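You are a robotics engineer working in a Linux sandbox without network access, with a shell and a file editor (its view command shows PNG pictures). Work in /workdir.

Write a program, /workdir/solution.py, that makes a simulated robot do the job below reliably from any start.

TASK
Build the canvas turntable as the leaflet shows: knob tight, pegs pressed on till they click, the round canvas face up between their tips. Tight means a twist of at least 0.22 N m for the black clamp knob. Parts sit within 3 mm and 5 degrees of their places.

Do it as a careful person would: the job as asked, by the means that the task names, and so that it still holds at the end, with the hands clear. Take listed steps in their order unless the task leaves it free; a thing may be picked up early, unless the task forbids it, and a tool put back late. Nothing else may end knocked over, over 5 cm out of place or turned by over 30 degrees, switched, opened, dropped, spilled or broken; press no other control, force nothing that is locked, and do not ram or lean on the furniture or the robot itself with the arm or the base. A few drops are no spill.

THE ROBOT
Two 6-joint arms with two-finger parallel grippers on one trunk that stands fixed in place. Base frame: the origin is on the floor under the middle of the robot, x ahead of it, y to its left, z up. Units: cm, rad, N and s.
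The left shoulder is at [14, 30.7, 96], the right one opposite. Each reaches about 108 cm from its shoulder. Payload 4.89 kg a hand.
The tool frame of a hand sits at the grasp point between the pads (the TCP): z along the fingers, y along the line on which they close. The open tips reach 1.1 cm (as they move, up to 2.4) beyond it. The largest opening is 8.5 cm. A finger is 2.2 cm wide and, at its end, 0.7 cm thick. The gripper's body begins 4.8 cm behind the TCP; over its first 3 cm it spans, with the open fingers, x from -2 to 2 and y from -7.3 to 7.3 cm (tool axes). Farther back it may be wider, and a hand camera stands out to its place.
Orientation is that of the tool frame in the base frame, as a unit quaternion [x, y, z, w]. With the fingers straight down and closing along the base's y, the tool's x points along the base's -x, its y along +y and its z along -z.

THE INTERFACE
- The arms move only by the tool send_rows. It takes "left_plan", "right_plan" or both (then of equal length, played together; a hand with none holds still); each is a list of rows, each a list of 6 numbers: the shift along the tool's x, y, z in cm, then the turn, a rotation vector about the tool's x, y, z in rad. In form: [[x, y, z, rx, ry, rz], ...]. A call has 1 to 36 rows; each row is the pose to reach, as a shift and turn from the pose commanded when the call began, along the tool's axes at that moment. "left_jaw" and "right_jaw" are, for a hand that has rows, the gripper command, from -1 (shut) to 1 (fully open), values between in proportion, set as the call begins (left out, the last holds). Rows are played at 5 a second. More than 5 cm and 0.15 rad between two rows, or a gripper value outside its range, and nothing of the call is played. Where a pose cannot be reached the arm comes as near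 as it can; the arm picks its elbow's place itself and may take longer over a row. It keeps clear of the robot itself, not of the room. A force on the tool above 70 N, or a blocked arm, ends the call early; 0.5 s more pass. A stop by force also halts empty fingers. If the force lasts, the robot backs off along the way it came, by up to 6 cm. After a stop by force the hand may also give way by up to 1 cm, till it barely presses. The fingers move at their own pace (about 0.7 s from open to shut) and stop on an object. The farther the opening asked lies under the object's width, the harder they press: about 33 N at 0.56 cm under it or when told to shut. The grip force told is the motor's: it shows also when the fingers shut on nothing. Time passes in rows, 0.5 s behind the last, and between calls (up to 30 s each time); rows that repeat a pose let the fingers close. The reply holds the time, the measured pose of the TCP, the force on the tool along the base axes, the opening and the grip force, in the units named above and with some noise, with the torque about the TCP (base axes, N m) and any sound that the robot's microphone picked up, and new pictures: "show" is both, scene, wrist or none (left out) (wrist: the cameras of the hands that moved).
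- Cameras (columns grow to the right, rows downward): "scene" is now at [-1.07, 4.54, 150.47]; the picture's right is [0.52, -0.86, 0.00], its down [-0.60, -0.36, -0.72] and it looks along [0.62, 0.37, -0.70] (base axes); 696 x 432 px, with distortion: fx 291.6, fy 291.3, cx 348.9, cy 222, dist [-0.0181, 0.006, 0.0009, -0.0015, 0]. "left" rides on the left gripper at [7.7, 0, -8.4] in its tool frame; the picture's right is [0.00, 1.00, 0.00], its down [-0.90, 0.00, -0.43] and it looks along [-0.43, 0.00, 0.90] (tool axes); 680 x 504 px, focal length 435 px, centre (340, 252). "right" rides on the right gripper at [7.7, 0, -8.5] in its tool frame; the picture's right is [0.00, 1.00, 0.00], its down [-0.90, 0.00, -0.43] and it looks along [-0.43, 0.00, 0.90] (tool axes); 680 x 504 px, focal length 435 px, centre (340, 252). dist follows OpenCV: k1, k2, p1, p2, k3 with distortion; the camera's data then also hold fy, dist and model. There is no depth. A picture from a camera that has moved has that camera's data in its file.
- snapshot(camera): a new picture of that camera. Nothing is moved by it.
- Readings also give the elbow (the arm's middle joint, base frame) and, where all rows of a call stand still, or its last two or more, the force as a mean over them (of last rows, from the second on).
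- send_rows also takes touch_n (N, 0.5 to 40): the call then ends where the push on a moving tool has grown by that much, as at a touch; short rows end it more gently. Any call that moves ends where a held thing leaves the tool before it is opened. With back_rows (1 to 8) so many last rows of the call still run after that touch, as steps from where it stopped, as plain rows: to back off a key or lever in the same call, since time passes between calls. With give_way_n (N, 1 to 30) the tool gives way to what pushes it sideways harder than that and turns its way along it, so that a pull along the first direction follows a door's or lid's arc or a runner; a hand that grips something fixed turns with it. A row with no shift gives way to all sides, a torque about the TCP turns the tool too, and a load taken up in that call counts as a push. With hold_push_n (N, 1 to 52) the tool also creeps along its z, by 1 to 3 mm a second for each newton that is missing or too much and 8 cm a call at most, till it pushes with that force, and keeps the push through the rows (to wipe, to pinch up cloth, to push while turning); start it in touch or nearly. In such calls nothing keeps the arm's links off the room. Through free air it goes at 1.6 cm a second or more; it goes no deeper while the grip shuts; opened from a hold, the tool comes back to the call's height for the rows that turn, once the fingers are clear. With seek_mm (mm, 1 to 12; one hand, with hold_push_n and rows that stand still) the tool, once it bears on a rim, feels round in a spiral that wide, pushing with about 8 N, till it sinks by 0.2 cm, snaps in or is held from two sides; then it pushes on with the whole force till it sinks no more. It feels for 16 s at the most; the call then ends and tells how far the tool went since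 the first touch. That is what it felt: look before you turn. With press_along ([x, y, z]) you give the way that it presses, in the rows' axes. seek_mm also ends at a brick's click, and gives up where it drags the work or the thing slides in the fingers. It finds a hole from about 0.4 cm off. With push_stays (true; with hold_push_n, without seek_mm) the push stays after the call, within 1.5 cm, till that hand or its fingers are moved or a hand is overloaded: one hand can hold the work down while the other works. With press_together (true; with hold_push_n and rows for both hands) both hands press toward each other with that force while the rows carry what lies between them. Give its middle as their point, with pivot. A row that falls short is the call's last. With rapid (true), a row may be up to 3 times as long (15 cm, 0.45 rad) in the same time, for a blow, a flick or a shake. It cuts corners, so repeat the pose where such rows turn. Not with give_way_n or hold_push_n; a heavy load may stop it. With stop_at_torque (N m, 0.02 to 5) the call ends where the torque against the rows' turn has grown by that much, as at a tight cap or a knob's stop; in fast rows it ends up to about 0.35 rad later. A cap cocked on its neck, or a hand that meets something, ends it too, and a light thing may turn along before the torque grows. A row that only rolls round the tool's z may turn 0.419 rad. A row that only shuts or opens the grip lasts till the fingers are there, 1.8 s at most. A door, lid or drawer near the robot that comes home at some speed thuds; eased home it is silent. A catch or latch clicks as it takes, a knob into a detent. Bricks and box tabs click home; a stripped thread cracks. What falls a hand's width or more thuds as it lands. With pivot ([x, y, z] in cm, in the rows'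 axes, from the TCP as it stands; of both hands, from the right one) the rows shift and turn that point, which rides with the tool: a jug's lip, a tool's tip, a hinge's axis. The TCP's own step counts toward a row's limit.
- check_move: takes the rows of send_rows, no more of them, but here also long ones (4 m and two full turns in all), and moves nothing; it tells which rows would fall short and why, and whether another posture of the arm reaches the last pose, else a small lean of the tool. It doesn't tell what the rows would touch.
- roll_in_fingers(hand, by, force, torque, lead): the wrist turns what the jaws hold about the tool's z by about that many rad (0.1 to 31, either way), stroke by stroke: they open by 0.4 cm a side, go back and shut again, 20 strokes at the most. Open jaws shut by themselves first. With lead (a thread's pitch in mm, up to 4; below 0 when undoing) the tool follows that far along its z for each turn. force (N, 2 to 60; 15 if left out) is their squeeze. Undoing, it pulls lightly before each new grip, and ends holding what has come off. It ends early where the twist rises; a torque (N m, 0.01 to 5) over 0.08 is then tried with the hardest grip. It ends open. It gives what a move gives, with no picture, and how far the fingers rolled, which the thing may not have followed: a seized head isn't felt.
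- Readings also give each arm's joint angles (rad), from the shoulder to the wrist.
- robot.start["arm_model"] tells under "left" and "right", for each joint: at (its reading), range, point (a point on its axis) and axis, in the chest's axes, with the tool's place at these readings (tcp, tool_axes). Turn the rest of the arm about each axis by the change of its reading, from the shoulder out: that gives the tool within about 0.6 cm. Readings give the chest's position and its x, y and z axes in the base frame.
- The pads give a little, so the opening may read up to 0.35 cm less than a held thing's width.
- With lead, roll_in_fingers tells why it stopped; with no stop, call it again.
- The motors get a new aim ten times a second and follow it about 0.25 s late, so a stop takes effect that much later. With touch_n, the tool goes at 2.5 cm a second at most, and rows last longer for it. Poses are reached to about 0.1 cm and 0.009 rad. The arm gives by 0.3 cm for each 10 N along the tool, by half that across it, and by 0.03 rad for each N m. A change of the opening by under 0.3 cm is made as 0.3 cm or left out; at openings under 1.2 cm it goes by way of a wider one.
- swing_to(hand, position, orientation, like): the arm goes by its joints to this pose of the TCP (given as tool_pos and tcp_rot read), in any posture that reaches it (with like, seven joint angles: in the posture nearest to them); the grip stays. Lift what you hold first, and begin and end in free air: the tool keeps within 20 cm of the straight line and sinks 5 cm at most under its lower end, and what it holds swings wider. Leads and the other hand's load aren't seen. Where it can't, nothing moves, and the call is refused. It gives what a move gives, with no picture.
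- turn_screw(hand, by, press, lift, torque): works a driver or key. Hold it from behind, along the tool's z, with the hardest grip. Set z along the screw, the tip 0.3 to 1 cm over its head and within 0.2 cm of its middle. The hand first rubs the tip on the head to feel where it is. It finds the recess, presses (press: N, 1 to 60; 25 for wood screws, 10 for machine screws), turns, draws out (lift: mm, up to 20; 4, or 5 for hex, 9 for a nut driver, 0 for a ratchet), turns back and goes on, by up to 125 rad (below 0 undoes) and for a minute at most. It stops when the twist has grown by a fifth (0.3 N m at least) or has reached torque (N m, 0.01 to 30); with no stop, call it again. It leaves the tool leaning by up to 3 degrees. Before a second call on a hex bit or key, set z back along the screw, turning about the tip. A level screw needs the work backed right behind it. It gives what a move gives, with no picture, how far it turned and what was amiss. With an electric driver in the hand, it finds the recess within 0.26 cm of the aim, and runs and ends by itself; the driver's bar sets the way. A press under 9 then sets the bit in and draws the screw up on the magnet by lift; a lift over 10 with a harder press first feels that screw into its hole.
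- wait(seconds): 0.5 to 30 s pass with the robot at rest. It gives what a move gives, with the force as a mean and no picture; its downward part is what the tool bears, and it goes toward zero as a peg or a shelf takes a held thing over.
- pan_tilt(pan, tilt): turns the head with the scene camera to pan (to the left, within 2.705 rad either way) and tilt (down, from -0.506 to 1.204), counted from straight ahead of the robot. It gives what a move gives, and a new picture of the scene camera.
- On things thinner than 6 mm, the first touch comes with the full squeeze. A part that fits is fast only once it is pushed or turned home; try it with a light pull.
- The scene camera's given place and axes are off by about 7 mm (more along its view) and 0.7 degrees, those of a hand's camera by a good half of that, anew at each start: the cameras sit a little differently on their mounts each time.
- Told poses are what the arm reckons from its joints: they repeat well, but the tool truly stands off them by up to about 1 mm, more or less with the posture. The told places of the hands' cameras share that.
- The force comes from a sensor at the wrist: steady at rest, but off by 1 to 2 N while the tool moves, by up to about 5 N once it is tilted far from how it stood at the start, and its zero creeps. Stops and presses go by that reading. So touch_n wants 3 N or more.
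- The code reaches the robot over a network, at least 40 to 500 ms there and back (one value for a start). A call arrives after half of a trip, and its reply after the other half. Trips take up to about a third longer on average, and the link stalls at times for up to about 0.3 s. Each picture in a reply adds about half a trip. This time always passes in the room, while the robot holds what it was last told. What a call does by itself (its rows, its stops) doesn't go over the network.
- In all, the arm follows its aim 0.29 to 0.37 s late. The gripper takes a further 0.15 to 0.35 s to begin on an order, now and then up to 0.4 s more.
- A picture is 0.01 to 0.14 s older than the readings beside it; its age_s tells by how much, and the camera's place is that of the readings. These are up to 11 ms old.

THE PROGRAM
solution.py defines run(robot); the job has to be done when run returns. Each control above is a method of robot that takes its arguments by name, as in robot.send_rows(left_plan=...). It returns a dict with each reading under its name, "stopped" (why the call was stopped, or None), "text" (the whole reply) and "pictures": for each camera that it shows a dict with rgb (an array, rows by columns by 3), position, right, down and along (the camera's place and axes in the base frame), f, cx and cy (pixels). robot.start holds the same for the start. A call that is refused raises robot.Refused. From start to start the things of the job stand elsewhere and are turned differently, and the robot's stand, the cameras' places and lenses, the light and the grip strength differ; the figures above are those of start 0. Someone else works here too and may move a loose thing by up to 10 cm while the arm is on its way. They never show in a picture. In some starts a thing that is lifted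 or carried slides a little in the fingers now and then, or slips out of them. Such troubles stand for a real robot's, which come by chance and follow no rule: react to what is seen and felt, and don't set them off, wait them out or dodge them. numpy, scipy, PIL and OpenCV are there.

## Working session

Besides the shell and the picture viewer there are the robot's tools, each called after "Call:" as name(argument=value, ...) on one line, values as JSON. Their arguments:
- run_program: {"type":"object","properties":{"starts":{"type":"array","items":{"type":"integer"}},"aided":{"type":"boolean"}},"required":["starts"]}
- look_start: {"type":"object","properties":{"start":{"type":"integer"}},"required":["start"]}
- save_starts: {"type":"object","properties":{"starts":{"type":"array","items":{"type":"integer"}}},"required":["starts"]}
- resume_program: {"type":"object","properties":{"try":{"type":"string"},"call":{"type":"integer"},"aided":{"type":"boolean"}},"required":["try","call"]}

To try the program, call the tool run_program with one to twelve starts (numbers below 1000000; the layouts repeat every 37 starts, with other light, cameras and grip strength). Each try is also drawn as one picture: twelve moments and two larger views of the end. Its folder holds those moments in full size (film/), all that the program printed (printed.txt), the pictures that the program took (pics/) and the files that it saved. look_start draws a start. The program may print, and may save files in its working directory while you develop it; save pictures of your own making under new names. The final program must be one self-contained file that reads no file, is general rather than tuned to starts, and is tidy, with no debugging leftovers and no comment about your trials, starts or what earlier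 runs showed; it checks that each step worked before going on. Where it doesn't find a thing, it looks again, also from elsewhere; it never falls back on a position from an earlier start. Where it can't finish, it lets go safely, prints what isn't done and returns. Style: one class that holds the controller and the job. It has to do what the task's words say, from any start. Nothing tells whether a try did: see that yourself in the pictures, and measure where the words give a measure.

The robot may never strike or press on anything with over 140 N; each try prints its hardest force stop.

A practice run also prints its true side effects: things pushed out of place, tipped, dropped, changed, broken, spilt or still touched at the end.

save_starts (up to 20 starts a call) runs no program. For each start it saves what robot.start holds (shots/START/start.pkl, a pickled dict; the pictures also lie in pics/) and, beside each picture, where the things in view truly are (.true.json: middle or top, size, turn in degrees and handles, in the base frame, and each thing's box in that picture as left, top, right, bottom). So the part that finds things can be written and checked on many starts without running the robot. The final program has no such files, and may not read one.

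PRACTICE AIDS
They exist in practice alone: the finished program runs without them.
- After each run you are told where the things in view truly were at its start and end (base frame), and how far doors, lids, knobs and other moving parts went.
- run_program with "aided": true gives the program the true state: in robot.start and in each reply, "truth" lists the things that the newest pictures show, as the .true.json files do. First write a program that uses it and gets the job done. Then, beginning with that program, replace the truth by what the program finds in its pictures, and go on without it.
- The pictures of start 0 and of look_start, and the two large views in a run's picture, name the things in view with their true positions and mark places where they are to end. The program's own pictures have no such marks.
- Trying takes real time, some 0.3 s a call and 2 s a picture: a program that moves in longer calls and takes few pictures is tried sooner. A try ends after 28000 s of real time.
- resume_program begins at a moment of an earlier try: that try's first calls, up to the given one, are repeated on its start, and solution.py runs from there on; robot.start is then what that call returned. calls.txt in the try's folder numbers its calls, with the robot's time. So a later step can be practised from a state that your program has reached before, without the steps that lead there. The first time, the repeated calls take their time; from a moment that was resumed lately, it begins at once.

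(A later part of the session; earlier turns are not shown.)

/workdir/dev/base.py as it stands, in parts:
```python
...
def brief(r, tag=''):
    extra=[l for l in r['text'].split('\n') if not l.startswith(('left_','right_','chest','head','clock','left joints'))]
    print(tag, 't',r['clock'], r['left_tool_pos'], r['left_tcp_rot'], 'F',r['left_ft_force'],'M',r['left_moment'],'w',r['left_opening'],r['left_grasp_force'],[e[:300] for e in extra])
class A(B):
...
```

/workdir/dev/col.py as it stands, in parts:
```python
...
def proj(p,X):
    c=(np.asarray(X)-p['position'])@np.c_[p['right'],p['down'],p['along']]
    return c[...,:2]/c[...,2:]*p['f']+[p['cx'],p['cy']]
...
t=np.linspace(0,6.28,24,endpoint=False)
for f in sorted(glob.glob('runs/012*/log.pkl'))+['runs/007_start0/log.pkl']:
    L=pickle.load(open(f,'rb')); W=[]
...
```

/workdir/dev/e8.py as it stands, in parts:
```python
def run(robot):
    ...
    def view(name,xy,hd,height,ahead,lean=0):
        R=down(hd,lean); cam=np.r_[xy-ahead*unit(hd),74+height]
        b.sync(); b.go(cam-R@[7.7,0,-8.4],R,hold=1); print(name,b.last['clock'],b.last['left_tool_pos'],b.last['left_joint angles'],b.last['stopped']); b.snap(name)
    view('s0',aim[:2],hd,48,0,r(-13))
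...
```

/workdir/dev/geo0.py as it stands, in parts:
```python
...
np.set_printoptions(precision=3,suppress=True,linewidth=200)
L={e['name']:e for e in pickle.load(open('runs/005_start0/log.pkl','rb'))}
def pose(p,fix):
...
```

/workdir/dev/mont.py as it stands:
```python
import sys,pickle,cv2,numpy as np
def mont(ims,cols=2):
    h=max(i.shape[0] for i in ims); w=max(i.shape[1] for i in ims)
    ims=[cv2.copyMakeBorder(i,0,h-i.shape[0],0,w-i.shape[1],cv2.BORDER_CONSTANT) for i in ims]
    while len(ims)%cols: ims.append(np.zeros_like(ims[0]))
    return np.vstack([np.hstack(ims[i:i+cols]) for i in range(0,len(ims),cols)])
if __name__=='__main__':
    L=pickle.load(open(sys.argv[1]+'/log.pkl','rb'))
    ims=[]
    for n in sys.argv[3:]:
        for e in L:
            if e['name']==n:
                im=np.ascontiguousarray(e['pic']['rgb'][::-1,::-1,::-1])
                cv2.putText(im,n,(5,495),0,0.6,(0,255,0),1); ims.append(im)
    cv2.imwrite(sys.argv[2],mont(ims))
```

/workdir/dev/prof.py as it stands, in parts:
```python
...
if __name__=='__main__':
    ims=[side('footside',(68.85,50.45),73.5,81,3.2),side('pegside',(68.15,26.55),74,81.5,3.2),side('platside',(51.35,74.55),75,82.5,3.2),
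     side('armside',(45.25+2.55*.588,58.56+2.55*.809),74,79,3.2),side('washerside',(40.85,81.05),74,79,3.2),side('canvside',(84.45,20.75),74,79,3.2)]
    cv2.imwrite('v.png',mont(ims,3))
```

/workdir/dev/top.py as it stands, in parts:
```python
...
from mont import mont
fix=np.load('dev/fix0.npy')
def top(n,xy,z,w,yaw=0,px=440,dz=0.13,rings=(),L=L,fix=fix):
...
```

```bash
cd /workdir; mkdir -p src; cat > src/a_vision.py <<'E'
"""Builds the canvas turntable with the left hand; the right hand only steadies the platter.

Lengths are in cm, angles in rad, forces in N.  A pose is a 4 x 4 matrix.  Every part is found by
its colour and measured by fitting the edges of its model to a picture of the left hand's camera.
"""
from types import SimpleNamespace

import cv2
import numpy as np
from scipy.ndimage import map_coordinates, maximum_filter
from scipy.optimize import least_squares
from scipy.spatial.transform import Rotation

# ---------------------------------------------------------------------------------------- geometry

UP = np.array([0.0, 0.0, 1.0])
CAMERA_PLACE = np.array([7.7, 0.0, -8.4])
CAMERA_AXES = np.array([[0, -0.9023, -0.4311], [1, 0, 0], [0, -0.4311, 0.9023]])


def pose_of(position=(0, 0, 0), axes=np.eye(3)):
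    pose = np.eye(4)
    pose[:3, :3], pose[:3, 3] = axes, position
    return pose


def turn(vector):
    return Rotation.from_rotvec(vector).as_matrix()


def upright(position, yaw=0.0):
    return pose_of(position, turn(yaw * UP))


def carry(pose, points):
    return np.asarray(points) @ pose[:3, :3].T + pose[:3, 3]


def unit(angle):
    return np.array([np.cos(angle), np.sin(angle), 0.0])


def wrap(angle, period=2 * np.pi):
    return (angle + period / 2) % period - period / 2


def yaw_of(pose):
    return np.arctan2(pose[1, 0], pose[0, 0])


def tilt_of(pose):
    return np.arccos(np.clip(pose[2, 2], -1, 1))


def gap(a, b):
    """Level distance of two points."""
    return np.hypot(a[0] - b[0], a[1] - b[1])


def fingers_down(heading, lean=0.0):
    """Tool axes with the camera facing `heading` and the fingers leaning that way by `lean`."""
    return turn(heading * UP) @ turn([0, -lean, 0]) @ np.diag([-1.0, 1.0, -1.0])


def finger_reach(opening):
    """How far the fingertips stand beyond the TCP."""
    return 2.4 - 5.7 * (1 - np.sqrt(1 - ((opening / 2 - 0.55) / 5.7) ** 2))


# ------------------------------------------------------------------------------------------ models


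def model(posts=(), rings=(), slabs=()):
    """Upright cylinders (x, y, r, z0, z1), level circles (x, y, r, z), boxes (yaw, low, high)."""
    return SimpleNamespace(posts=list(posts), rings=list(rings), slabs=list(slabs))


def joined(*pieces):
    """One model of several, each given as (model, height, radius, bearing)."""
    whole = model()
    for piece, z, radius, yaw in pieces:
        pose, shift = upright(radius * unit(yaw), yaw), np.array([radius, 0, z])
        for x, y, r, z0, z1 in piece.posts:
            whole.posts.append((*carry(pose, [x, y, 0])[:2], r, z0 + z, z1 + z))
        for x, y, r, z0 in piece.rings:
            whole.rings.append((*carry(pose, [x, y, 0])[:2], r, z0 + z))
        whole.slabs += [(yaw, low + shift, high + shift) for _, low, high in piece.slabs]
    return whole


def finger_model(opening):
    """Rough boxes round the fingers and their links, in the tool's frame."""
    half, tip = opening / 2, finger_reach(opening)
    boxes = [(1.2, half - 0.08, half + 0.9, 0.05), (1.2, half, half + 1.6, -1.0),
             (1.7, half + 0.2, half + 2.8, -3.0), (2.0, half + 0.2, 7.5, -4.6)]
    return model(slabs=[(yaw, np.array([-x, y0, -9.0]), np.array([x, y1, tip + end]))
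                        for x, y0, y1, end in boxes for yaw in (0, np.pi)])


TABLE, BOARD = 74.0, 74.9
PINS = [radius * unit(row * np.pi / 2)[:2] for row in range(4) for radius in (3.8, 5.8)]
ARM_RADIUS, STUD_RADIUS = 4.8, 8.35


def part(shape, rest, face, colour, width=0.0, grip=0.0, seat=0.0, pin=0.0):
    """A model with its origin at the middle of its underside, and what the job needs to know.

    rest: its height as laid out; face: (inner radius, outer radius, height) of the face it is known
    by; colour: ranges of hue, chroma and lightness of that face; width, grip: the opening and the
    fingertips' height when it is held; seat, pin: its height on the turntable, and the top of the
    pin that it goes over.
    """
    return SimpleNamespace(shape=shape, rest=rest, face=face, colour=colour, width=width,
                           grip=grip, seat=seat, pin=pin)


ANY = (-9, 9)
PARTS = {
    "foot": part(model([(0, 0, 7.5, 0, 1.0), (0, 0, 0.6, 3.0, 6.25)], [(0, 0, 0.45, 6.4)]),
                 TABLE, (2.5, 7.5, 1.0), ((2.9, 4.1), (0.1, 9), ANY)),
    "washer": part(model([(0, 0, 1.8, 0, 0.4)], [(0, 0, 0.7, 0.4)]),
                   75.7, (0.9, 1.8, 0.4), ((0.77, 1.05), (0.45, 9), ANY), 3.6, -0.05, 77.0, 80.4),
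    "bearing": part(model([(0, 0, 1.6, 0, 1.0)], [(0, 0, r, 1.0) for r in (0.68, 0.9, 1.38)]),
                    BOARD, (0.95, 1.6, 1.0), ((-0.45, 0.5), (0.1, 9), ANY), 3.2, 0.2, 77.4, 80.4),
    "platter": part(model([(0, 0, 7.0, 2.2, 2.8), (0, 0, 1.3, 2.8, 4.7), (0, 0, 0.4, 4.7, 6.0)]
                          + [(x, y, 0.3, 2.8, 3.88) for x, y in PINS]),
                    75.7, (1.5, 7.0, 2.8), (ANY, (0, 0.14), (-0.6, 9)), 2.6, 3.05, 78.4, 80.4),
    "arm": part(model([(3.55, 0, 0.3, 0.8, 1.68)], [(x, 0, 0.34, 0.8) for x in (-1, 1)],
                      [(0, np.array([-3.17, -1.1, 0]), np.array([5.03, 1.1, 0.8]))]),
                75.7, (0, 1.1, 0.8), ((4.6, 5.45), (0.3, 9), ANY), 2.2, 0.08, 81.2, 82.4),
    "ring": part(model([(0, 0, 2.9, 0, 1.2)], [(0, 0, 1.45, 1.2)]),
                 BOARD, (1.6, 2.9, 1.2), ((1.06, 1.4), (0.55, 9), ANY), 5.8, 0.2, 82.0, 83.1),
    "knob": part(model([(0, 0, 2.08, 0, 1.8)], [(0, 0, 0.44, 1.8)]),
                 BOARD, (0.6, 2.08, 1.8), (ANY, (0, 0.16), (-9, -0.55)), 4.1, 0.4, 83.2, 84.5),
    "peg": part(model([(0, 0, 1.2, 0, 3.7), (0, 0, 0.28, 4.6, 4.7)]),
                BOARD, (0, 1.2, 3.7), ((0.5, 0.83), (0.6, 9), ANY), 2.4, 1.0, 82.0, 83.0),
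    "canvas": part(model([(0, 0, 7.6, 0, 1.6)]),
                   78.9, (0, 7.6, 1.6), (ANY, (0, 0.12), (-0.6, 9)), 1.6, 0.0, 85.7, 86.7),
}


def hidden(shape, points, eye, margin=-0.04):
    """Which of the points the model hides from the eye, all in the model's frame."""
    rays = eye - points + 1e-9
    result = np.zeros(len(points), bool)
    for x, y, r, z0, z1 in shape.posts:
        ends = (np.array([[z0 - margin], [z1 + margin]]) - points[:, 2]) / rays[:, 2]
        near, far = np.maximum(ends.min(0), 0), np.minimum(ends.max(0), 1)
        off, level = points[:, :2] - (x, y), rays[:, :2]
        along = np.clip(-(off * level).sum(1) / (level * level).sum(1), near, far)
        result |= (far > near) & (np.hypot(*(off + along[:, None] * level).T) < r + margin)
    for yaw, low, high in shape.slabs:
        axes = turn(yaw * UP)
        ends = (np.array([low - margin, high + margin])[:, None] - points @ axes) / (rays @ axes)
        result |= np.maximum(ends.min(0).max(1), 0) < np.minimum(ends.max(0).min(1), 1)
    return result


def outline(shape, eye, spacing):
    """Points and directions along those edges of the model that the eye can see."""
    circles, lines, points, ways = list(shape.rings), [], [], []
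    for x, y, r, z0, z1 in shape.posts:
        circles += [(x, y, r, z0), (x, y, r, z1)]
        distance = gap(eye, (x, y))
        if distance > 1.5 * r:
            for side in (-1, 1):
                angle = np.arctan2(eye[1] - y, eye[0] - x) + side * np.arccos(r / distance)
                foot = np.array([x, y, 0]) + r * unit(angle)
                lines.append((foot + z0 * UP, foot + z1 * UP))
    for yaw, low, high in shape.slabs:
        corners = [turn(yaw * UP) @ [a[0], b[1], 0]
                   for a, b in ((low, low), (high, low), (high, high), (low, high))]
        lines += [(corners[i - 1] + z * UP, corners[i] + z * UP)
                  for i in range(4) for z in (low[2], high[2])]
    for x, y, r, z in circles:
        angles = np.linspace(0, 2 * np.pi, int(np.clip(6.3 * r / spacing, 14, 90)), endpoint=False)
        c, s = np.cos(angles), np.sin(angles)
        points.append(np.c_[x + r * c, y + r * s, z + 0 * c])
        ways.append(np.c_[-s, c, 0 * c])
    for a, b in lines:
        length = np.linalg.norm(b - a)
        seen = np.linalg.norm(np.cross(b - a, eye - a)) / np.linalg.norm(eye - a)
        count = int(min(seen / spacing, 30))
        points.append(a + np.outer((np.arange(count) + 0.5) / max(count, 1), b - a))
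        ways.append(np.tile((b - a) / length, (count, 1)))
    points, ways = np.vstack(points), np.vstack(ways)
    shown = ~hidden(shape, points, eye)
    return points[shown], ways[shown]


# ------------------------------------------------------------------------------------------ vision


def view_of(picture, tcp, opening, mount):
    """A picture with its colours and edges worked out; `mount` corrects the camera's told pose."""
    told = pose_of(picture["position"], np.c_[picture["right"], picture["down"], picture["along"]])
    told[:3, :3] = Rotation.from_matrix(told[:3, :3]).as_matrix()
    tool = pose_of(tcp, Rotation.from_matrix(told[:3, :3] @ CAMERA_AXES.T).as_matrix())
    smooth = cv2.GaussianBlur(picture["rgb"].astype(np.float32), (0, 0), 0.8)
    logs = np.log(smooth + 8)
    tone = np.dstack([logs[..., 0] - logs[..., 1], logs[..., 1] - logs[..., 2], logs.mean(2)])
    grey = (np.abs(tone[..., :2]).max(2) < 0.17) & (tone[..., 2] > 4.2) & (smooth.max(2) < 245)
    if grey.mean() > 0.02:
        tone -= np.median(tone[grey], 0)
    else:
        tone -= (0, 0.04, np.median(tone[..., 2]))
    colour = np.dstack([np.arctan2(tone[..., 1], tone[..., 0]),
                        np.hypot(tone[..., 0], tone[..., 1]), tone[..., 2]])
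    slopes = slopes_of(24 * np.sqrt(smooth + 4))
    noise = max(np.median(np.sqrt((slopes ** 2).sum((2, 3)))), 0.8)
    return SimpleNamespace(told=told, camera=told @ mount, tool=tool, f=picture["f"],
                           centre=np.array([picture["cx"], picture["cy"]]), smooth=smooth,
                           colour=colour, slopes=slopes, noise=noise, edges=edges_of(slopes, noise),
                           blockers=[(finger_model(opening), tool)])


def slopes_of(image):
    return np.stack([cv2.Sobel(image, cv2.CV_32F, 1, 0) / 8,
                     cv2.Sobel(image, cv2.CV_32F, 0, 1) / 8], -1)


def edges_of(slopes, noise):
    """Edge strength (0 to 1) and doubled edge angle of each pixel, as a complex number."""
    doubled = ((slopes[..., 0] + 1j * slopes[..., 1]) ** 2).sum(2)
    return doubled / (np.abs(doubled) + (3 * noise) ** 2)


def project(view, points):
    local = (points - view.camera[:3, 3]) @ view.camera[:3, :3]
    return local[..., :2] / np.maximum(local[..., 2:], 0.1) * view.f + view.centre


def in_sight(view, points):
    """Which points lie in the picture and aren't behind the fingers or what they hold."""
    pixels = project(view, points)
    result = ((pixels > 3) & (pixels < np.array(view.edges.shape[::-1]) - 4)).all(1)
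    for shape, pose in view.blockers:
        back = np.linalg.inv(pose)
        result &= ~hidden(shape, carry(back, points), carry(back, view.camera[:3, 3]), 0.04)
    return result


def painted(view, colour):
    """Which pixels have this colour."""
    (first, last), chroma, light = colour
    hue, strength, lightness = np.moveaxis(view.colour, 2, 0)
    return (((hue - first) % (2 * np.pi) < last - first) & (strength >= chroma[0])
            & (strength < chroma[1]) & (lightness > light[0]) & (lightness < light[1]))


def edge_samples(view, shape, pose):
    """The model's visible edge points: pixels, normals, and the pixels' change with the pose."""
    eye = carry(np.linalg.inv(pose), view.camera[:3, 3])
    points, ways = outline(shape, eye, 3.5 * np.linalg.norm(eye) / view.f)
    points, ways = carry(pose, points), ways @ pose[:3, :3].T
    shown = in_sight(view, points)
    points, ways = points[shown], ways[shown]
    pixels = project(view, points)
    along = project(view, points + 0.01 * ways) - pixels
    normals = along[:, ::-1] * (1, -1) / (np.hypot(*along.T)[:, None] + 1e-12)
    moves = [axis + 0 * points for axis in pose[:3, :3].T]
    moves += [np.cross(axis, points - pose[:3, 3]) for axis in pose[:3, :3].T]
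    change = np.stack([project(view, points + 1e-3 * move) - pixels for move in moves], -1) / 1e-3
    return pixels, normals, change


def nudged(pose, step):
    return pose @ pose_of(step[:3], turn(step[3:]))


def sweep(view, shape, pose, spans):
    """The pose on a grid within ±spans (the model's x, y, z and turns) whose edges match best."""
    pixels, normals, change = edge_samples(view, shape, pose)
    if len(pixels) < 15:
        return pose
    some = slice(None, None, 1 + len(pixels) // 260)
    pixels, normals, change = pixels[some], normals[some], change[some]
    speed = np.sqrt((change ** 2).sum(1).mean(0))
    counts = np.ceil(np.asarray(spans) * speed / 1.5)
    while np.prod(2 * counts + 1) > 9000:
        counts = np.floor(counts * 0.9)
    ticks = [np.linspace(-span, span, 2 * int(n) + 1) * (n > 0) for span, n in zip(spans, counts)]
    steps = np.stack(np.meshgrid(*ticks), -1).reshape(-1, 6)
    moved = (pixels[..., None] + change @ steps.T + 0.5).astype(int)
    rows, columns = view.edges.shape
    found = view.edges[moved[:, 1].clip(0, rows - 1), moved[:, 0].clip(0, columns - 1)]
    score = ((normals[:, 0] - 1j * normals[:, 1]) ** 2 @ found).real
    return nudged(pose, steps[score.argmax()])


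def edge_offsets(view, pixels, normals, reach):
    """How far along each normal the likeliest edge lies, and how clear it is (0 to 1)."""
    offsets = np.arange(-reach - 1, reach + 1.1, 0.5)
    spots = (pixels[:, None] + offsets[:, None] * normals[:, None]).astype(np.float32)
    slopes = [cv2.remap(np.ascontiguousarray(view.slopes[..., i]), spots[..., 0], spots[..., 1],
                        cv2.INTER_CUBIC) for i in (0, 1)]
    across = np.linalg.norm(slopes[0] * normals[:, :1, None] + slopes[1] * normals[:, 1:, None], axis=2)
    left, middle, right = across[:, :-2], across[:, 1:-1], across[:, 2:]
    clear = middle ** 2 / (middle ** 2 + (3 * view.noise) ** 2) * (middle > left) * (middle >= right)
    best = (clear * middle ** 0.25 * np.exp(-0.5 * (offsets[1:-1] / reach) ** 2)).argmax(1)
    left, middle, right, clear = (a[np.arange(len(best)), best] for a in (left, middle, right, clear))
    between = 0.25 * (right - left) / np.maximum(2 * middle - left - right, 1e-6)
    return offsets[1:-1][best] + between.clip(-0.5, 0.5), clear


def fit(view, shape, pose, spread, reaches=(3, 2, 1.5, 1.5)):
    """Refines a pose, which may be off by about `spread`; gives it with the share of edges found."""
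    spread, total, support = np.asarray(spread, float), np.zeros(6), 0.0
    for reach in reaches:
        pixels, normals, change = edge_samples(view, shape, pose)
        if len(pixels) < 15:
            return pose, 0.0
        offsets, clear = edge_offsets(view, pixels, normals, reach)
        rows = np.einsum("ni,nij->nj", normals, change) * spread
        step, misses = np.zeros(6), offsets
        for _ in range(5):
            weights = clear / (1 + (misses / (0.4 * reach)) ** 2) ** 2
            step = np.linalg.solve(rows.T @ (weights[:, None] * rows) + np.eye(6),
                                   rows.T @ (weights * offsets) - total)
            misses = offsets - rows @ step
        pose, total = nudged(pose, step * spread), total + step
        support = np.mean(clear * np.exp(-0.5 * (misses / 0.9) ** 2))
    return pose, support


def face_colour(view, name, pose):
    """The share of a part's face that shows the part's colour, of what is in sight."""
    inner, outer, height = PARTS[name].face
    spots = np.array([(inner + share * (outer - inner)) * unit(angle) + height * UP
                      for share in (0.15, 0.35, 0.6) for angle in np.arange(0, 6.28, 0.3)])
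    spots = carry(pose, spots)
    shown = in_sight(view, spots)
    if shown.mean() < 0.3:
        return 0.0
    columns, rows = project(view, spots[shown]).round().astype(int).T
    return painted(view, PARTS[name].colour)[rows, columns].mean()


def from_above(view, height, cell):
    """The picture laid flat on a level plane: the cells' places, and their pixels for cv2.remap."""
    eye = view.camera[:3, 3]
    drop = eye[2] - height
    middle = eye + 0.7 * drop * view.camera[:3, 2]
    ticks = np.arange(-0.9 * drop, 0.9 * drop, cell)
    places = np.dstack(np.broadcast_arrays(middle[0] + ticks, middle[1] + ticks[:, None], height))
    return places, project(view, places).astype(np.float32)


def round_guesses(view, name, base):
    """Poses at which a circle of the part's size, filled with its colour, shows."""
    inner, outer, height = PARTS[name].face
    radius = 9 if outer < 2 else 14
    cell = outer / radius
    places, pixels = from_above(view, base + height, cell)
    blur = max(0.5 * cell * view.f / (view.camera[2, 3] - base), 0.3)
    flat = cv2.remap(cv2.GaussianBlur(view.smooth, (0, 0), blur), pixels, None, cv2.INTER_LINEAR,
                     borderMode=cv2.BORDER_REPLICATE)
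    edges = edges_of(slopes_of(24 * np.sqrt(flat + 4)), view.noise)
    paint = cv2.remap(painted(view, PARTS[name].colour).astype(np.float32), pixels, None,
                      cv2.INTER_LINEAR)
    ticks = np.arange(-radius - 3, radius + 4)
    spots = ticks + 1j * ticks[:, None]
    rim = np.exp(-0.5 * (np.abs(spots) - radius) ** 2)
    rim = rim / rim.sum() * np.exp(2j * np.angle(spots))
    face = (np.abs(spots) >= inner / cell) & (np.abs(spots) < radius - 1)
    score = cv2.filter2D(edges.real, -1, rim.real) + cv2.filter2D(edges.imag, -1, rim.imag)
    score *= np.minimum(cv2.filter2D(paint, -1, face / face.sum()) / 0.6, 1)
    peaks = (score == maximum_filter(score, radius)) & (score > 0.2)
    return [upright(place - height * UP) for place in places[peaks][np.argsort(-score[peaks])[:7]]]


def arm_guesses(view, base):
    """Poses, either way round, of the purple patches that have an arm's size."""
    places, pixels = from_above(view, base + 0.7, 0.1)
    paint = cv2.remap(painted(view, PARTS["arm"].colour).astype(np.uint8), pixels, None,
                      cv2.INTER_NEAREST)
    guesses = []
    for contour in cv2.findContours(paint, cv2.RETR_EXTERNAL, cv2.CHAIN_APPROX_SIMPLE)[0]:
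        middle, sides, angle = cv2.minAreaRect(contour)
        if 72 < max(sides) < 96 and 17 < min(sides) < 36:
            yaw = np.radians(angle) + np.pi / 2 * (sides[1] > sides[0])
            middle = places[0, 0] + (0.1 * middle[0], 0.1 * middle[1], -0.7)
            guesses += [upright(middle - 0.93 * unit(way), way) for way in (yaw, yaw + np.pi)]
    return guesses
E
cat > dev/t1.py <<'E'
import sys,pickle,glob,time; sys.path.insert(0,'src'); sys.path.insert(0,'dev')
from a_vision import *
from mont import mont
np.set_printoptions(precision=3,suppress=True,linewidth=200)
def load(run): return pickle.load(open(f'runs/{run}/log.pkl','rb'))
def V(e,mount=np.eye(4)): return view_of(e['pic'],e['read']['left_tool_pos'],e['read']['left_opening'],mount)
def draw(v,shape,pose,zoom=None,size=400,label='',rgb=None):
    px,n,_=edge_samples(v,shape,pose)
    if len(px)==0: return np.zeros((size,size,3),np.uint8)
    lo,hi=px.min(0),px.max(0); c=(lo+hi)/2; h=max(hi-lo)/2+8; k=size/2/h
    M=np.array([[-k,0,size/2+k*c[0]],[0,-k,size/2+k*c[1]]])
    im=cv2.warpAffine(np.ascontiguousarray((255*((v.smooth if rgb is None else rgb)/255)**.7)[...,::-1]).astype(np.uint8),M,(size,size),flags=cv2.INTER_CUBIC)
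    off,cl=edge_offsets(v,px,n,1.5)
    for q,o,c_ in zip(px@M[:,:2].T+M[:,2],off,cl): cv2.circle(im,tuple((q*8).round().astype(int)),7,(0,255,0) if c_>.4 and abs(o)<.9 else (0,0,255),-1,cv2.LINE_AA,3)
    cv2.putText(im,label,(3,14),0,.45,(255,0,0),1); return im
def calibrate(views):
    mount=np.eye(4); A=PARTS['arm']; arms=None; marks=np.array([[x,y,.8] for x in(-2.5,4) for y in (-.8,.8)])
    for it in range(2):
        obs=[]
        for v in views:
            v.camera=v.told@mount; found=[]
            g=arm_guesses(v,A.rest)
            for a,b in zip(g[::2],g[1::2]):
                r=[fit(v,A.shape,sweep(v,A.shape,p,[.5,.4,0,0,0,.03]),[1,1,.3,.02,.02,.1]) for p in (a,b)]
                r.sort(key=lambda x:-x[1]); found.append(r[0][0])
            if arms is None: arms=found
            for p in found:
                k=np.argmin([gap(p[:3,3],a[:3,3]) for a in arms]); obs.append((v,k,project(v,carry(p,marks))))
        def res(x):
            m=pose_of(x[:3],turn(x[3:6])); out=[x[:3]/.4*.2,x[3:6]/.007*.2]
            for v,k,uv in obs:
                v.camera=v.told@m; q=x[6+3*k:9+3*k]; out.append((project(v,carry(upright([q[0],q[1],A.rest],q[2]),marks))-uv).ravel())
            return np.concatenate(out)
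        o=least_squares(res,np.r_[np.zeros(6),np.ravel([[a[0,3],a[1,3],yaw_of(a)] for a in arms])],loss='soft_l1',f_scale=.4)
        mount=pose_of(o.x[:3],turn(o.x[3:6])); print(len(obs),o.x[:3],np.degrees(o.x[3:6]),np.sqrt(np.mean(o.fun[6:]**2)).round(2))
    return mount,o.x[6:].reshape(-1,3)
if __name__=='__main__':
    M={}
    for f in sorted(glob.glob('runs/012*')):
        L=load(f[5:]); t=time.time(); vs=[V(e) for e in L if e['name'][0]=='c' and len(e['name'])==2]; t1=time.time()-t
        M[f[5:]],X=calibrate(vs)
        T=[x for x in L[3]['truth'] if x['name'].endswith(' arm')]
        print(f,round(t1,1),round(time.time()-t,1),np.array([min((x[:2]+.93*unit(x[2])[:2]-a['centre'][:2] for a in T),key=np.linalg.norm) for x in X]).mean(0))
    L=load('005_start0'); M['0'],X=calibrate([V(e) for e in L[:5]]); print(np.load('dev/fix0.npy')*[1,1,1,57.3,57.3,57.3])
    pickle.dump(M,open('dev/mounts.pkl','wb'))
E
python3 dev/t1.py
```

```text
24 [ 0.159  0.153 -0.74 ] [-0.017 -0.027 -1.042] 23.9
24 [ 0.213  0.185 -0.922] [-0.034 -0.319 -0.099] 0.19
runs/012_start38 0.4 2.0 [-0.095  0.058]
24 [-0.195 -0.018  0.229] [-0.182  0.66   0.041] 0.45
24 [-0.199 -0.028  0.239] [-0.204  0.678 -0.009] 0.43
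runs/012_start42 0.4 2.0 [-0.076 -0.062]
24 [-0.221 -0.407 -0.544] [-0.123  0.466 -0.113] 0.16
24 [-0.223 -0.404 -0.558] [-0.122  0.458 -0.064] 0.15
runs/012_start47 0.4 2.0 [0.117 0.058]
24 [-0.133 -0.146  0.02 ] [ 0.198 -0.211 -0.022] 0.25
24 [-0.133 -0.146  0.026] [ 0.198 -0.204 -0.048] 0.25
runs/012_start51 0.4 1.9 [0.114 0.019]
24 [0.336 0.261 0.019] [ 0.198 -0.125  0.204] 0.32
24 [0.337 0.263 0.019] [ 0.201 -0.133  0.234] 0.32
runs/012_start58 0.4 1.9 [-0.058  0.007]
24 [ 0.234 -0.062 -0.18 ] [ 0.131  0.393 -0.008] 0.17
24 [ 0.235 -0.061 -0.184] [0.129 0.379 0.049] 0.17
runs/012_start63 0.4 1.9 [-0.081  0.058]
24 [-0.325 -0.131 -0.493] [ 0.181  0.392 -0.729] 0.34
24 [-0.324 -0.131 -0.511] [ 0.176  0.382 -0.696] 0.33
runs/012_start68 0.4 1.9 [ 0.056 -0.137]
24 [0.36  0.374 0.283] [-0.178 -0.215  0.185] 0.26
24 [0.361 0.369 0.287] [-0.187 -0.206  0.143] 0.26
runs/012_start72 0.4 1.9 [-0.093 -0.226]
20 [-0.095 -0.049  0.027] [-0.102 -0.163 -0.121] 0.15
20 [-0.095 -0.049  0.028] [-0.102 -0.163 -0.127] 0.15
[-0.068 -0.096  0.194 -0.066 -0.23   0.494]
```

```bash
cd /workdir; cat > dev/t2.py <<'E'
from t1 import *
M=pickle.load(open('dev/mounts.pkl','rb')); A=PARTS['arm']
marks=np.array([[x,y,.8] for x in(-2.5,4) for y in (-.8,.8)])
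ims=[]
for run in sorted(M)[1:]:
    L=load(run); vs=[V(e,M[run]) for e in L if (e['name'][0]=='c' and len(e['name'])==2) or e['name'] in('s2','washer','platter')]
    obs=[]; arms=[]; sup=[]
    for i,v in enumerate(vs):
        g=arm_guesses(v,A.rest)
        for a,b in zip(g[::2],g[1::2]):
            r=[fit(v,A.shape,sweep(v,A.shape,p,[.5,.4,0,0,0,.03]),[1,1,.3,.02,.02,.1]) for p in (a,b)]
            r.sort(key=lambda x:-x[1]); p=r[0][0]; sup.append((r[0][1],r[1][1],p[2,3]-75.7))
            d=[gap(p[:3,3],q[:3,3]) for q in arms]
            if not d or min(d)>3: arms.append(p); k=len(arms)-1
            else: k=int(np.argmin(d))
            obs.append((i,k,project(v,carry(p,marks))))
            if run[-2:] in('42','72') and k==1 and i in(1,3,4,5,6): ims.append(draw(v,A.shape,p,label=f'{r[0][1]:.2f} {r[1][1]:.2f}'))
    sup=np.array(sup); print(run,len(obs),'support',sup[:,0].min().round(2),sup[:,0].mean().round(2),'margin',(sup[:,0]-sup[:,1]).min().round(2),'dz',sup[:,2].mean().round(2))
    for ff in (1e-6,.01):
        def res(x):
            m=pose_of(x[:3],turn(x[3:6])); out=[x[:3]/.4*.2,x[3:6]/.007*.2,x[6:7]*.2]
            for i,k,uv in obs:
                v=vs[i]; v.camera=v.told@m; v.f=435.4*(1+ff*x[6]); q=x[7+3*k:10+3*k]; out.append((project(v,carry(upright([q[0],q[1],A.rest],q[2]),marks))-uv).ravel())
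            return np.concatenate(out)
        o=least_squares(res,np.r_[np.zeros(7),np.ravel([[a[0,3],a[1,3],yaw_of(a)] for a in arms])],loss='soft_l1',f_scale=.4)
        r=o.fun[7:].reshape(-1,4,2); I=np.array([ob[0] for ob in obs])
        print('  ',o.x[:3],np.degrees(o.x[3:6]),'f',round(435.4*(1+ff*o.x[6]),1),np.sqrt(np.mean(r**2)).round(2),np.array([r[I==i].mean((0,1)) for i in sorted(set(I))]).round(1).tolist())
cv2.imwrite('v.png',mont(ims[:8],4))
E
python3 dev/t2.py
```

```text
012_start38 24 support 0.71 0.81 margin 0.14 dz -0.02
   [ 0.212  0.189 -0.934] [-0.029 -0.308 -0.129] f 435.4 0.18 [[-0.2, 0.0], [0.0, 0.1], [0.1, 0.1], [-0.1, 0.0], [0.1, -0.2], [0.0, -0.1]]
   [ 0.212  0.186 -0.916] [-0.038 -0.309 -0.125] f 434.9 0.18 [[-0.2, 0.0], [0.0, 0.1], [0.1, 0.1], [-0.1, 0.0], [0.1, -0.2], [0.0, -0.1]]
012_start42 26 support 0.7 0.79 margin 0.08 dz -0.01
   [-0.195  0.003  0.229] [-0.128  0.686 -0.068] f 435.4 0.45 [[0.0, -0.5], [0.4, -0.0], [0.1, 0.6], [0.7, -0.2], [-0.4, 0.1], [-0.0, -0.1], [-0.8, -0.1]]
   [-0.198 -0.011  0.276] [-0.166  0.691 -0.056] f 434.2 0.45 [[0.0, -0.4], [0.4, -0.0], [0.1, 0.5], [0.8, -0.2], [-0.4, 0.1], [-0.0, -0.1], [-0.8, -0.1]]
012_start47 24 support 0.75 0.85 margin 0.17 dz 0.01
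   [-0.223 -0.404 -0.559] [-0.121  0.458 -0.06 ] f 435.4 0.15 [[0.0, -0.2], [0.1, 0.0], [-0.0, -0.1], [0.0, 0.1], [-0.0, 0.1], [-0.1, 0.1]]
   [-0.223 -0.407 -0.539] [-0.131  0.459 -0.069] f 434.9 0.15 [[0.0, -0.2], [0.1, 0.0], [-0.0, -0.1], [0.0, 0.1], [-0.0, 0.1], [-0.1, 0.1]]
012_start51 28 support 0.75 0.84 margin 0.16 dz -0.02
   [-0.14  -0.132  0.02 ] [ 0.232 -0.219  0.126] f 435.4 0.24 [[0.1, -0.1], [0.0, -0.1], [-0.2, -0.1], [-0.2, 0.1], [0.1, -0.2], [0.2, 0.2], [-0.0, 0.2]]
   [-0.128 -0.157  0.1  ] [ 0.166 -0.255  0.161] f 433.4 0.22 [[0.0, -0.0], [0.1, -0.1], [-0.1, -0.1], [-0.2, 0.1], [0.0, -0.1], [0.2, 0.1], [-0.0, 0.2]]
012_start58 24 support 0.74 0.83 margin 0.09 dz -0.02
   [0.337 0.263 0.019] [ 0.201 -0.133  0.235] f 435.4 0.32 [[-0.4, -0.1], [0.2, -0.1], [-0.3, -0.1], [0.3, 0.1], [0.0, -0.1], [0.2, 0.5]]
   [0.337 0.251 0.081] [ 0.165 -0.134  0.247] f 433.7 0.31 [[-0.5, -0.1], [0.2, -0.1], [-0.3, -0.1], [0.3, 0.1], [0.0, -0.1], [0.2, 0.6]]
012_start63 26 support 0.74 0.85 margin 0.16 dz -0.01
   [ 0.234 -0.062 -0.182] [ 0.129  0.411 -0.109] f 435.4 0.17 [[-0.0, 0.0], [0.1, 0.0], [-0.1, -0.0], [0.1, 0.0], [-0.1, 0.0], [0.1, -0.2], [-0.1, 0.1]]
   [ 0.235 -0.067 -0.165] [ 0.116  0.408 -0.103] f 435.0 0.17 [[-0.0, 0.0], [0.1, 0.0], [-0.1, -0.0], [0.1, 0.0], [-0.1, 0.0], [0.1, -0.2], [-0.1, 0.1]]
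012_start68 25 support 0.78 0.87 margin 0.15 dz -0.0
   [-0.328 -0.117 -0.522] [ 0.208  0.374 -0.595] f 435.4 0.35 [[0.2, -0.6], [0.3, -0.1], [-0.0, -0.1], [-0.0, -0.3], [-0.0, 0.0], [0.1, 0.4], [-0.8, 0.4]]
   [-0.327 -0.128 -0.469] [ 0.177  0.369 -0.577] f 434.1 0.34 [[0.2, -0.5], [0.3, -0.1], [-0.0, -0.1], [-0.0, -0.3], [-0.0, 0.0], [0.2, 0.3], [-0.8, 0.4]]
012_start72 25 support 0.64 0.74 margin 0.07 dz -0.02
   [0.359 0.38  0.279] [-0.156 -0.144 -0.134] f 435.4 0.28 [[0.0, -0.6], [0.2, 0.4], [-0.0, -0.3], [0.0, -0.1], [0.0, -0.1], [0.0, 0.2], [-0.3, 0.1]]
   [0.362 0.365 0.354] [-0.204 -0.159 -0.09 ] f 433.4 0.26 [[0.0, -0.3], [0.2, 0.4], [-0.0, -0.3], [0.0, -0.1], [-0.0, -0.1], [0.0, 0.1], [-0.3, 0.1]]
```

View /workdir/v.png

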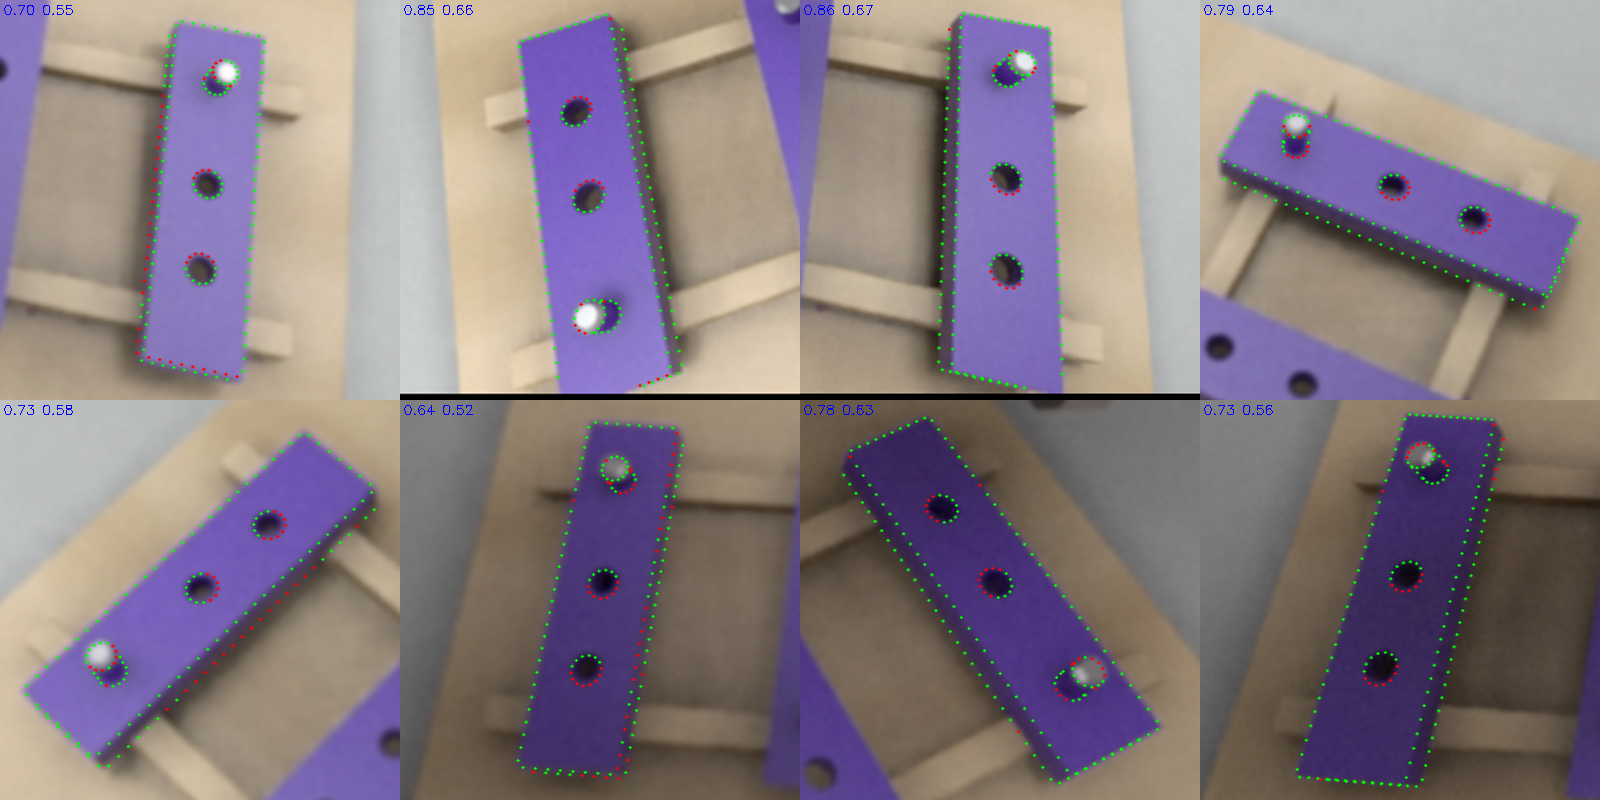

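```bash
cd /workdir; cat > dev/t3.py <<'E'
from t1 import *
M=pickle.load(open('dev/mounts.pkl','rb'))
def pins(a,b): return [r*unit(k*np.pi/2)[:2] for k in range(4) for r in (a,b)]
S={
'arm':(lambda p:model([(p['sx'],0,p['sr'],.8,p['sz'])],[(x,0,p['hr'],.8) for x in (-p['hx'],p['hx'])],[(0,np.array([p['x0'],-p['w'],p['z0']]),np.array([p['x1'],p['w'],.8]))]),dict(x0=-3.12,x1=5.08,w=1.1,z0=0,hx=1,hr=.34,sx=3.58,sr=.3,sz=1.68),['c2','c3']),
'platter':(lambda p:model([(0,0,p['r'],p['zb'],2.8),(0,0,p['hr'],2.8,p['hz']),(0,0,p['sr'],p['hz'],p['sz'])]+[(x,y,p['pr'],2.8,p['pz']) for x,y in pins(p['a'],p['b'])]),dict(r=7,zb=2.2,hr=1.3,hz=4.7,sr=.4,sz=6,pr=.3,pz=3.88,a=3.8,b=5.8),['platter','washer','plat','platside','platter_pre']),
'foot':(lambda p:model([(0,0,p['r'],p['z0'],p['z1']),(0,0,p['sr'],p['s0'],p['s1'])],[(0,0,p['tr'],p['tz'])]),dict(r=7.5,z0=0,z1=1,sr=.6,s0=3,s1=6.25,tr=.45,tz=6.4),['foot','footside','washer_over']),
'washer':(lambda p:model([(0,0,p['r'],0,p['h'])],[(0,0,p['hr'],p['h'])]),dict(r=1.8,h=.4,hr=.7),['washer','platter','washerside']),
'bearing':(lambda p:model([(0,0,p['r'],0,p['h'])],[(0,0,p[k],p['h']) for k in 'abc']),dict(r=1.6,h=1,a=.68,b=.9,c=1.38),['small','bear']),
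'ring':(lambda p:model([(0,0,p['r'],0,p['h'])],[(0,0,p['hr'],p['h'])]),dict(r=2.9,h=1.2,hr=1.45),['small','bear','knob']),
'knob':(lambda p:model([(0,0,p['r'],0,p['h'])],[(0,0,p['hr'],p['h'])]),dict(r=2.08,h=1.8,hr=.44),['small','knob']),
'peg':(lambda p:model([(0,0,p['r'],0,p['h'])],[(0,0,p['tr'],p['tz'])]),dict(r=1.2,h=3.7,tr=.28,tz=4.7),['small','pegside','knob']),
'canvas':(lambda p:model([(0,0,p['r'],p['z0'],p['h'])]),dict(r=7.6,h=1.6,z0=0),['canvas','canv','canvside']),
}
logs=[(load(r),M[r]) for r in sorted(M)[1:]]+[(load('005_start0'),M['0'])]
for name in sys.argv[1:]:
    mk,p,names=S[name]; P=PARTS[name]; items=[]
    spread=[1,1,1e-4,1e-4,1e-4,.1 if name in('arm','platter') else 1e-4]
    for L,m in logs:
        for e in L:
            if e['name'] in names:
                v=V(e,m)
                for x in [x for x in e['truth'] if x['name'].endswith(' '+name)][:2]:
                    y=np.radians(x['yaw']); c=np.r_[x['centre'][:2],P.rest]-(.95*unit(y) if name=='arm' else 0)
                    q,s=fit(v,mk(p),sweep(v,mk(p),upright(c,y),[.4,.4,0,0,0,0]),spread)
                    if s>.25: items.append([v,q,s])
    def score(p):
        sh=mk(p); t=[]
        for it in items:
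            q,s=fit(it[0],sh,it[1],spread,(1.5,))
            px,n,_=edge_samples(it[0],sh,q); o,c=edge_offsets(it[0],px,n,1.5); t.append(np.mean(c*np.exp(-.5*(o/.6)**2)))
        return np.mean(t)
    print(name,len(items),np.round(np.percentile([i[2] for i in items],[0,50]),2),round(score(p),3))
    for rep in range(2):
        for k in p:
            ds=np.array([-.15,-.09,-.06,-.03,0,.03,.06,.09,.15])*(3 if name=='foot' and k in('z0','z1','s0') and rep==0 else 1)/(rep+1)
            sc=[score({**p,k:p[k]+d}) for d in ds]; p[k]=round(float(p[k]+ds[np.argmax(sc)]),3)
        for it in items: it[1],it[2]=fit(it[0],mk(p),it[1],spread)
    print('  ',p,round(score(p),3))
    cv2.imwrite(f'/tmp/{name}.png',mont([draw(i[0],mk(p),i[1],label=f'{i[2]:.2f}') for i in (items[0],items[len(items)//2],items[-2],items[-1])],4))
E
(python3 dev/t3.py arm washer bearing ring knob > /tmp/o1 2>&1 &  python3 dev/t3.py platter foot peg canvas > /tmp/o2 2>&1; wait); cat /tmp/o1 /tmp/o2; python3 -c "
import cv2,numpy as np
cv2.imwrite('v.png',np.vstack([cv2.imread(f'/tmp/{n}.png') for n in 'platter foot peg canvas'.split()]))"
```

```text
arm 32 [0.64 0.77] 0.678
   {'x0': -3.135, 'x1': 5.065, 'w': 1.1, 'z0': 0.03, 'hx': 1.06, 'hr': 0.325, 'sx': 3.565, 'sr': 0.3, 'sz': 1.71} 0.718
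washer 18 [0.71 0.82] 0.695
   {'r': 1.77, 'h': 0.415, 'hr': 0.715} 0.731
bearing 9 [0.7  0.83] 0.69
   {'r': 1.57, 'h': 1.045, 'a': 0.68, 'b': 0.93, 'c': 1.35} 0.814
ring 10 [0.63 0.75] 0.658
   {'r': 2.885, 'h': 1.17, 'hr': 1.345} 0.747
knob 9 [0.58 0.67] 0.547
   {'r': 2.05, 'h': 1.905, 'hr': 0.395} 0.678
platter 19 [0.66 0.78] 0.666
   {'r': 6.97, 'zb': 2.05, 'hr': 1.3, 'hz': 4.685, 'sr': 0.385, 'sz': 5.91, 'pr': 0.285, 'pz': 3.88, 'a': 3.815, 'b': 5.815} 0.745
foot 9 [0.53 0.65] 0.468
   {'r': 7.56, 'z0': 0.195, 'z1': 1.015, 'sr': 0.615, 's0': 2.925, 's1': 6.085, 'tr': 0.435, 'tz': 6.205} 0.862
peg 19 [0.62 0.77] 0.707
   {'r': 1.2, 'h': 3.685, 'tr': 0.31, 'tz': 4.67} 0.735
canvas 10 [0.7  0.77] 0.693
   {'r': 7.6, 'h': 1.585, 'z0': -0.03} 0.696
```

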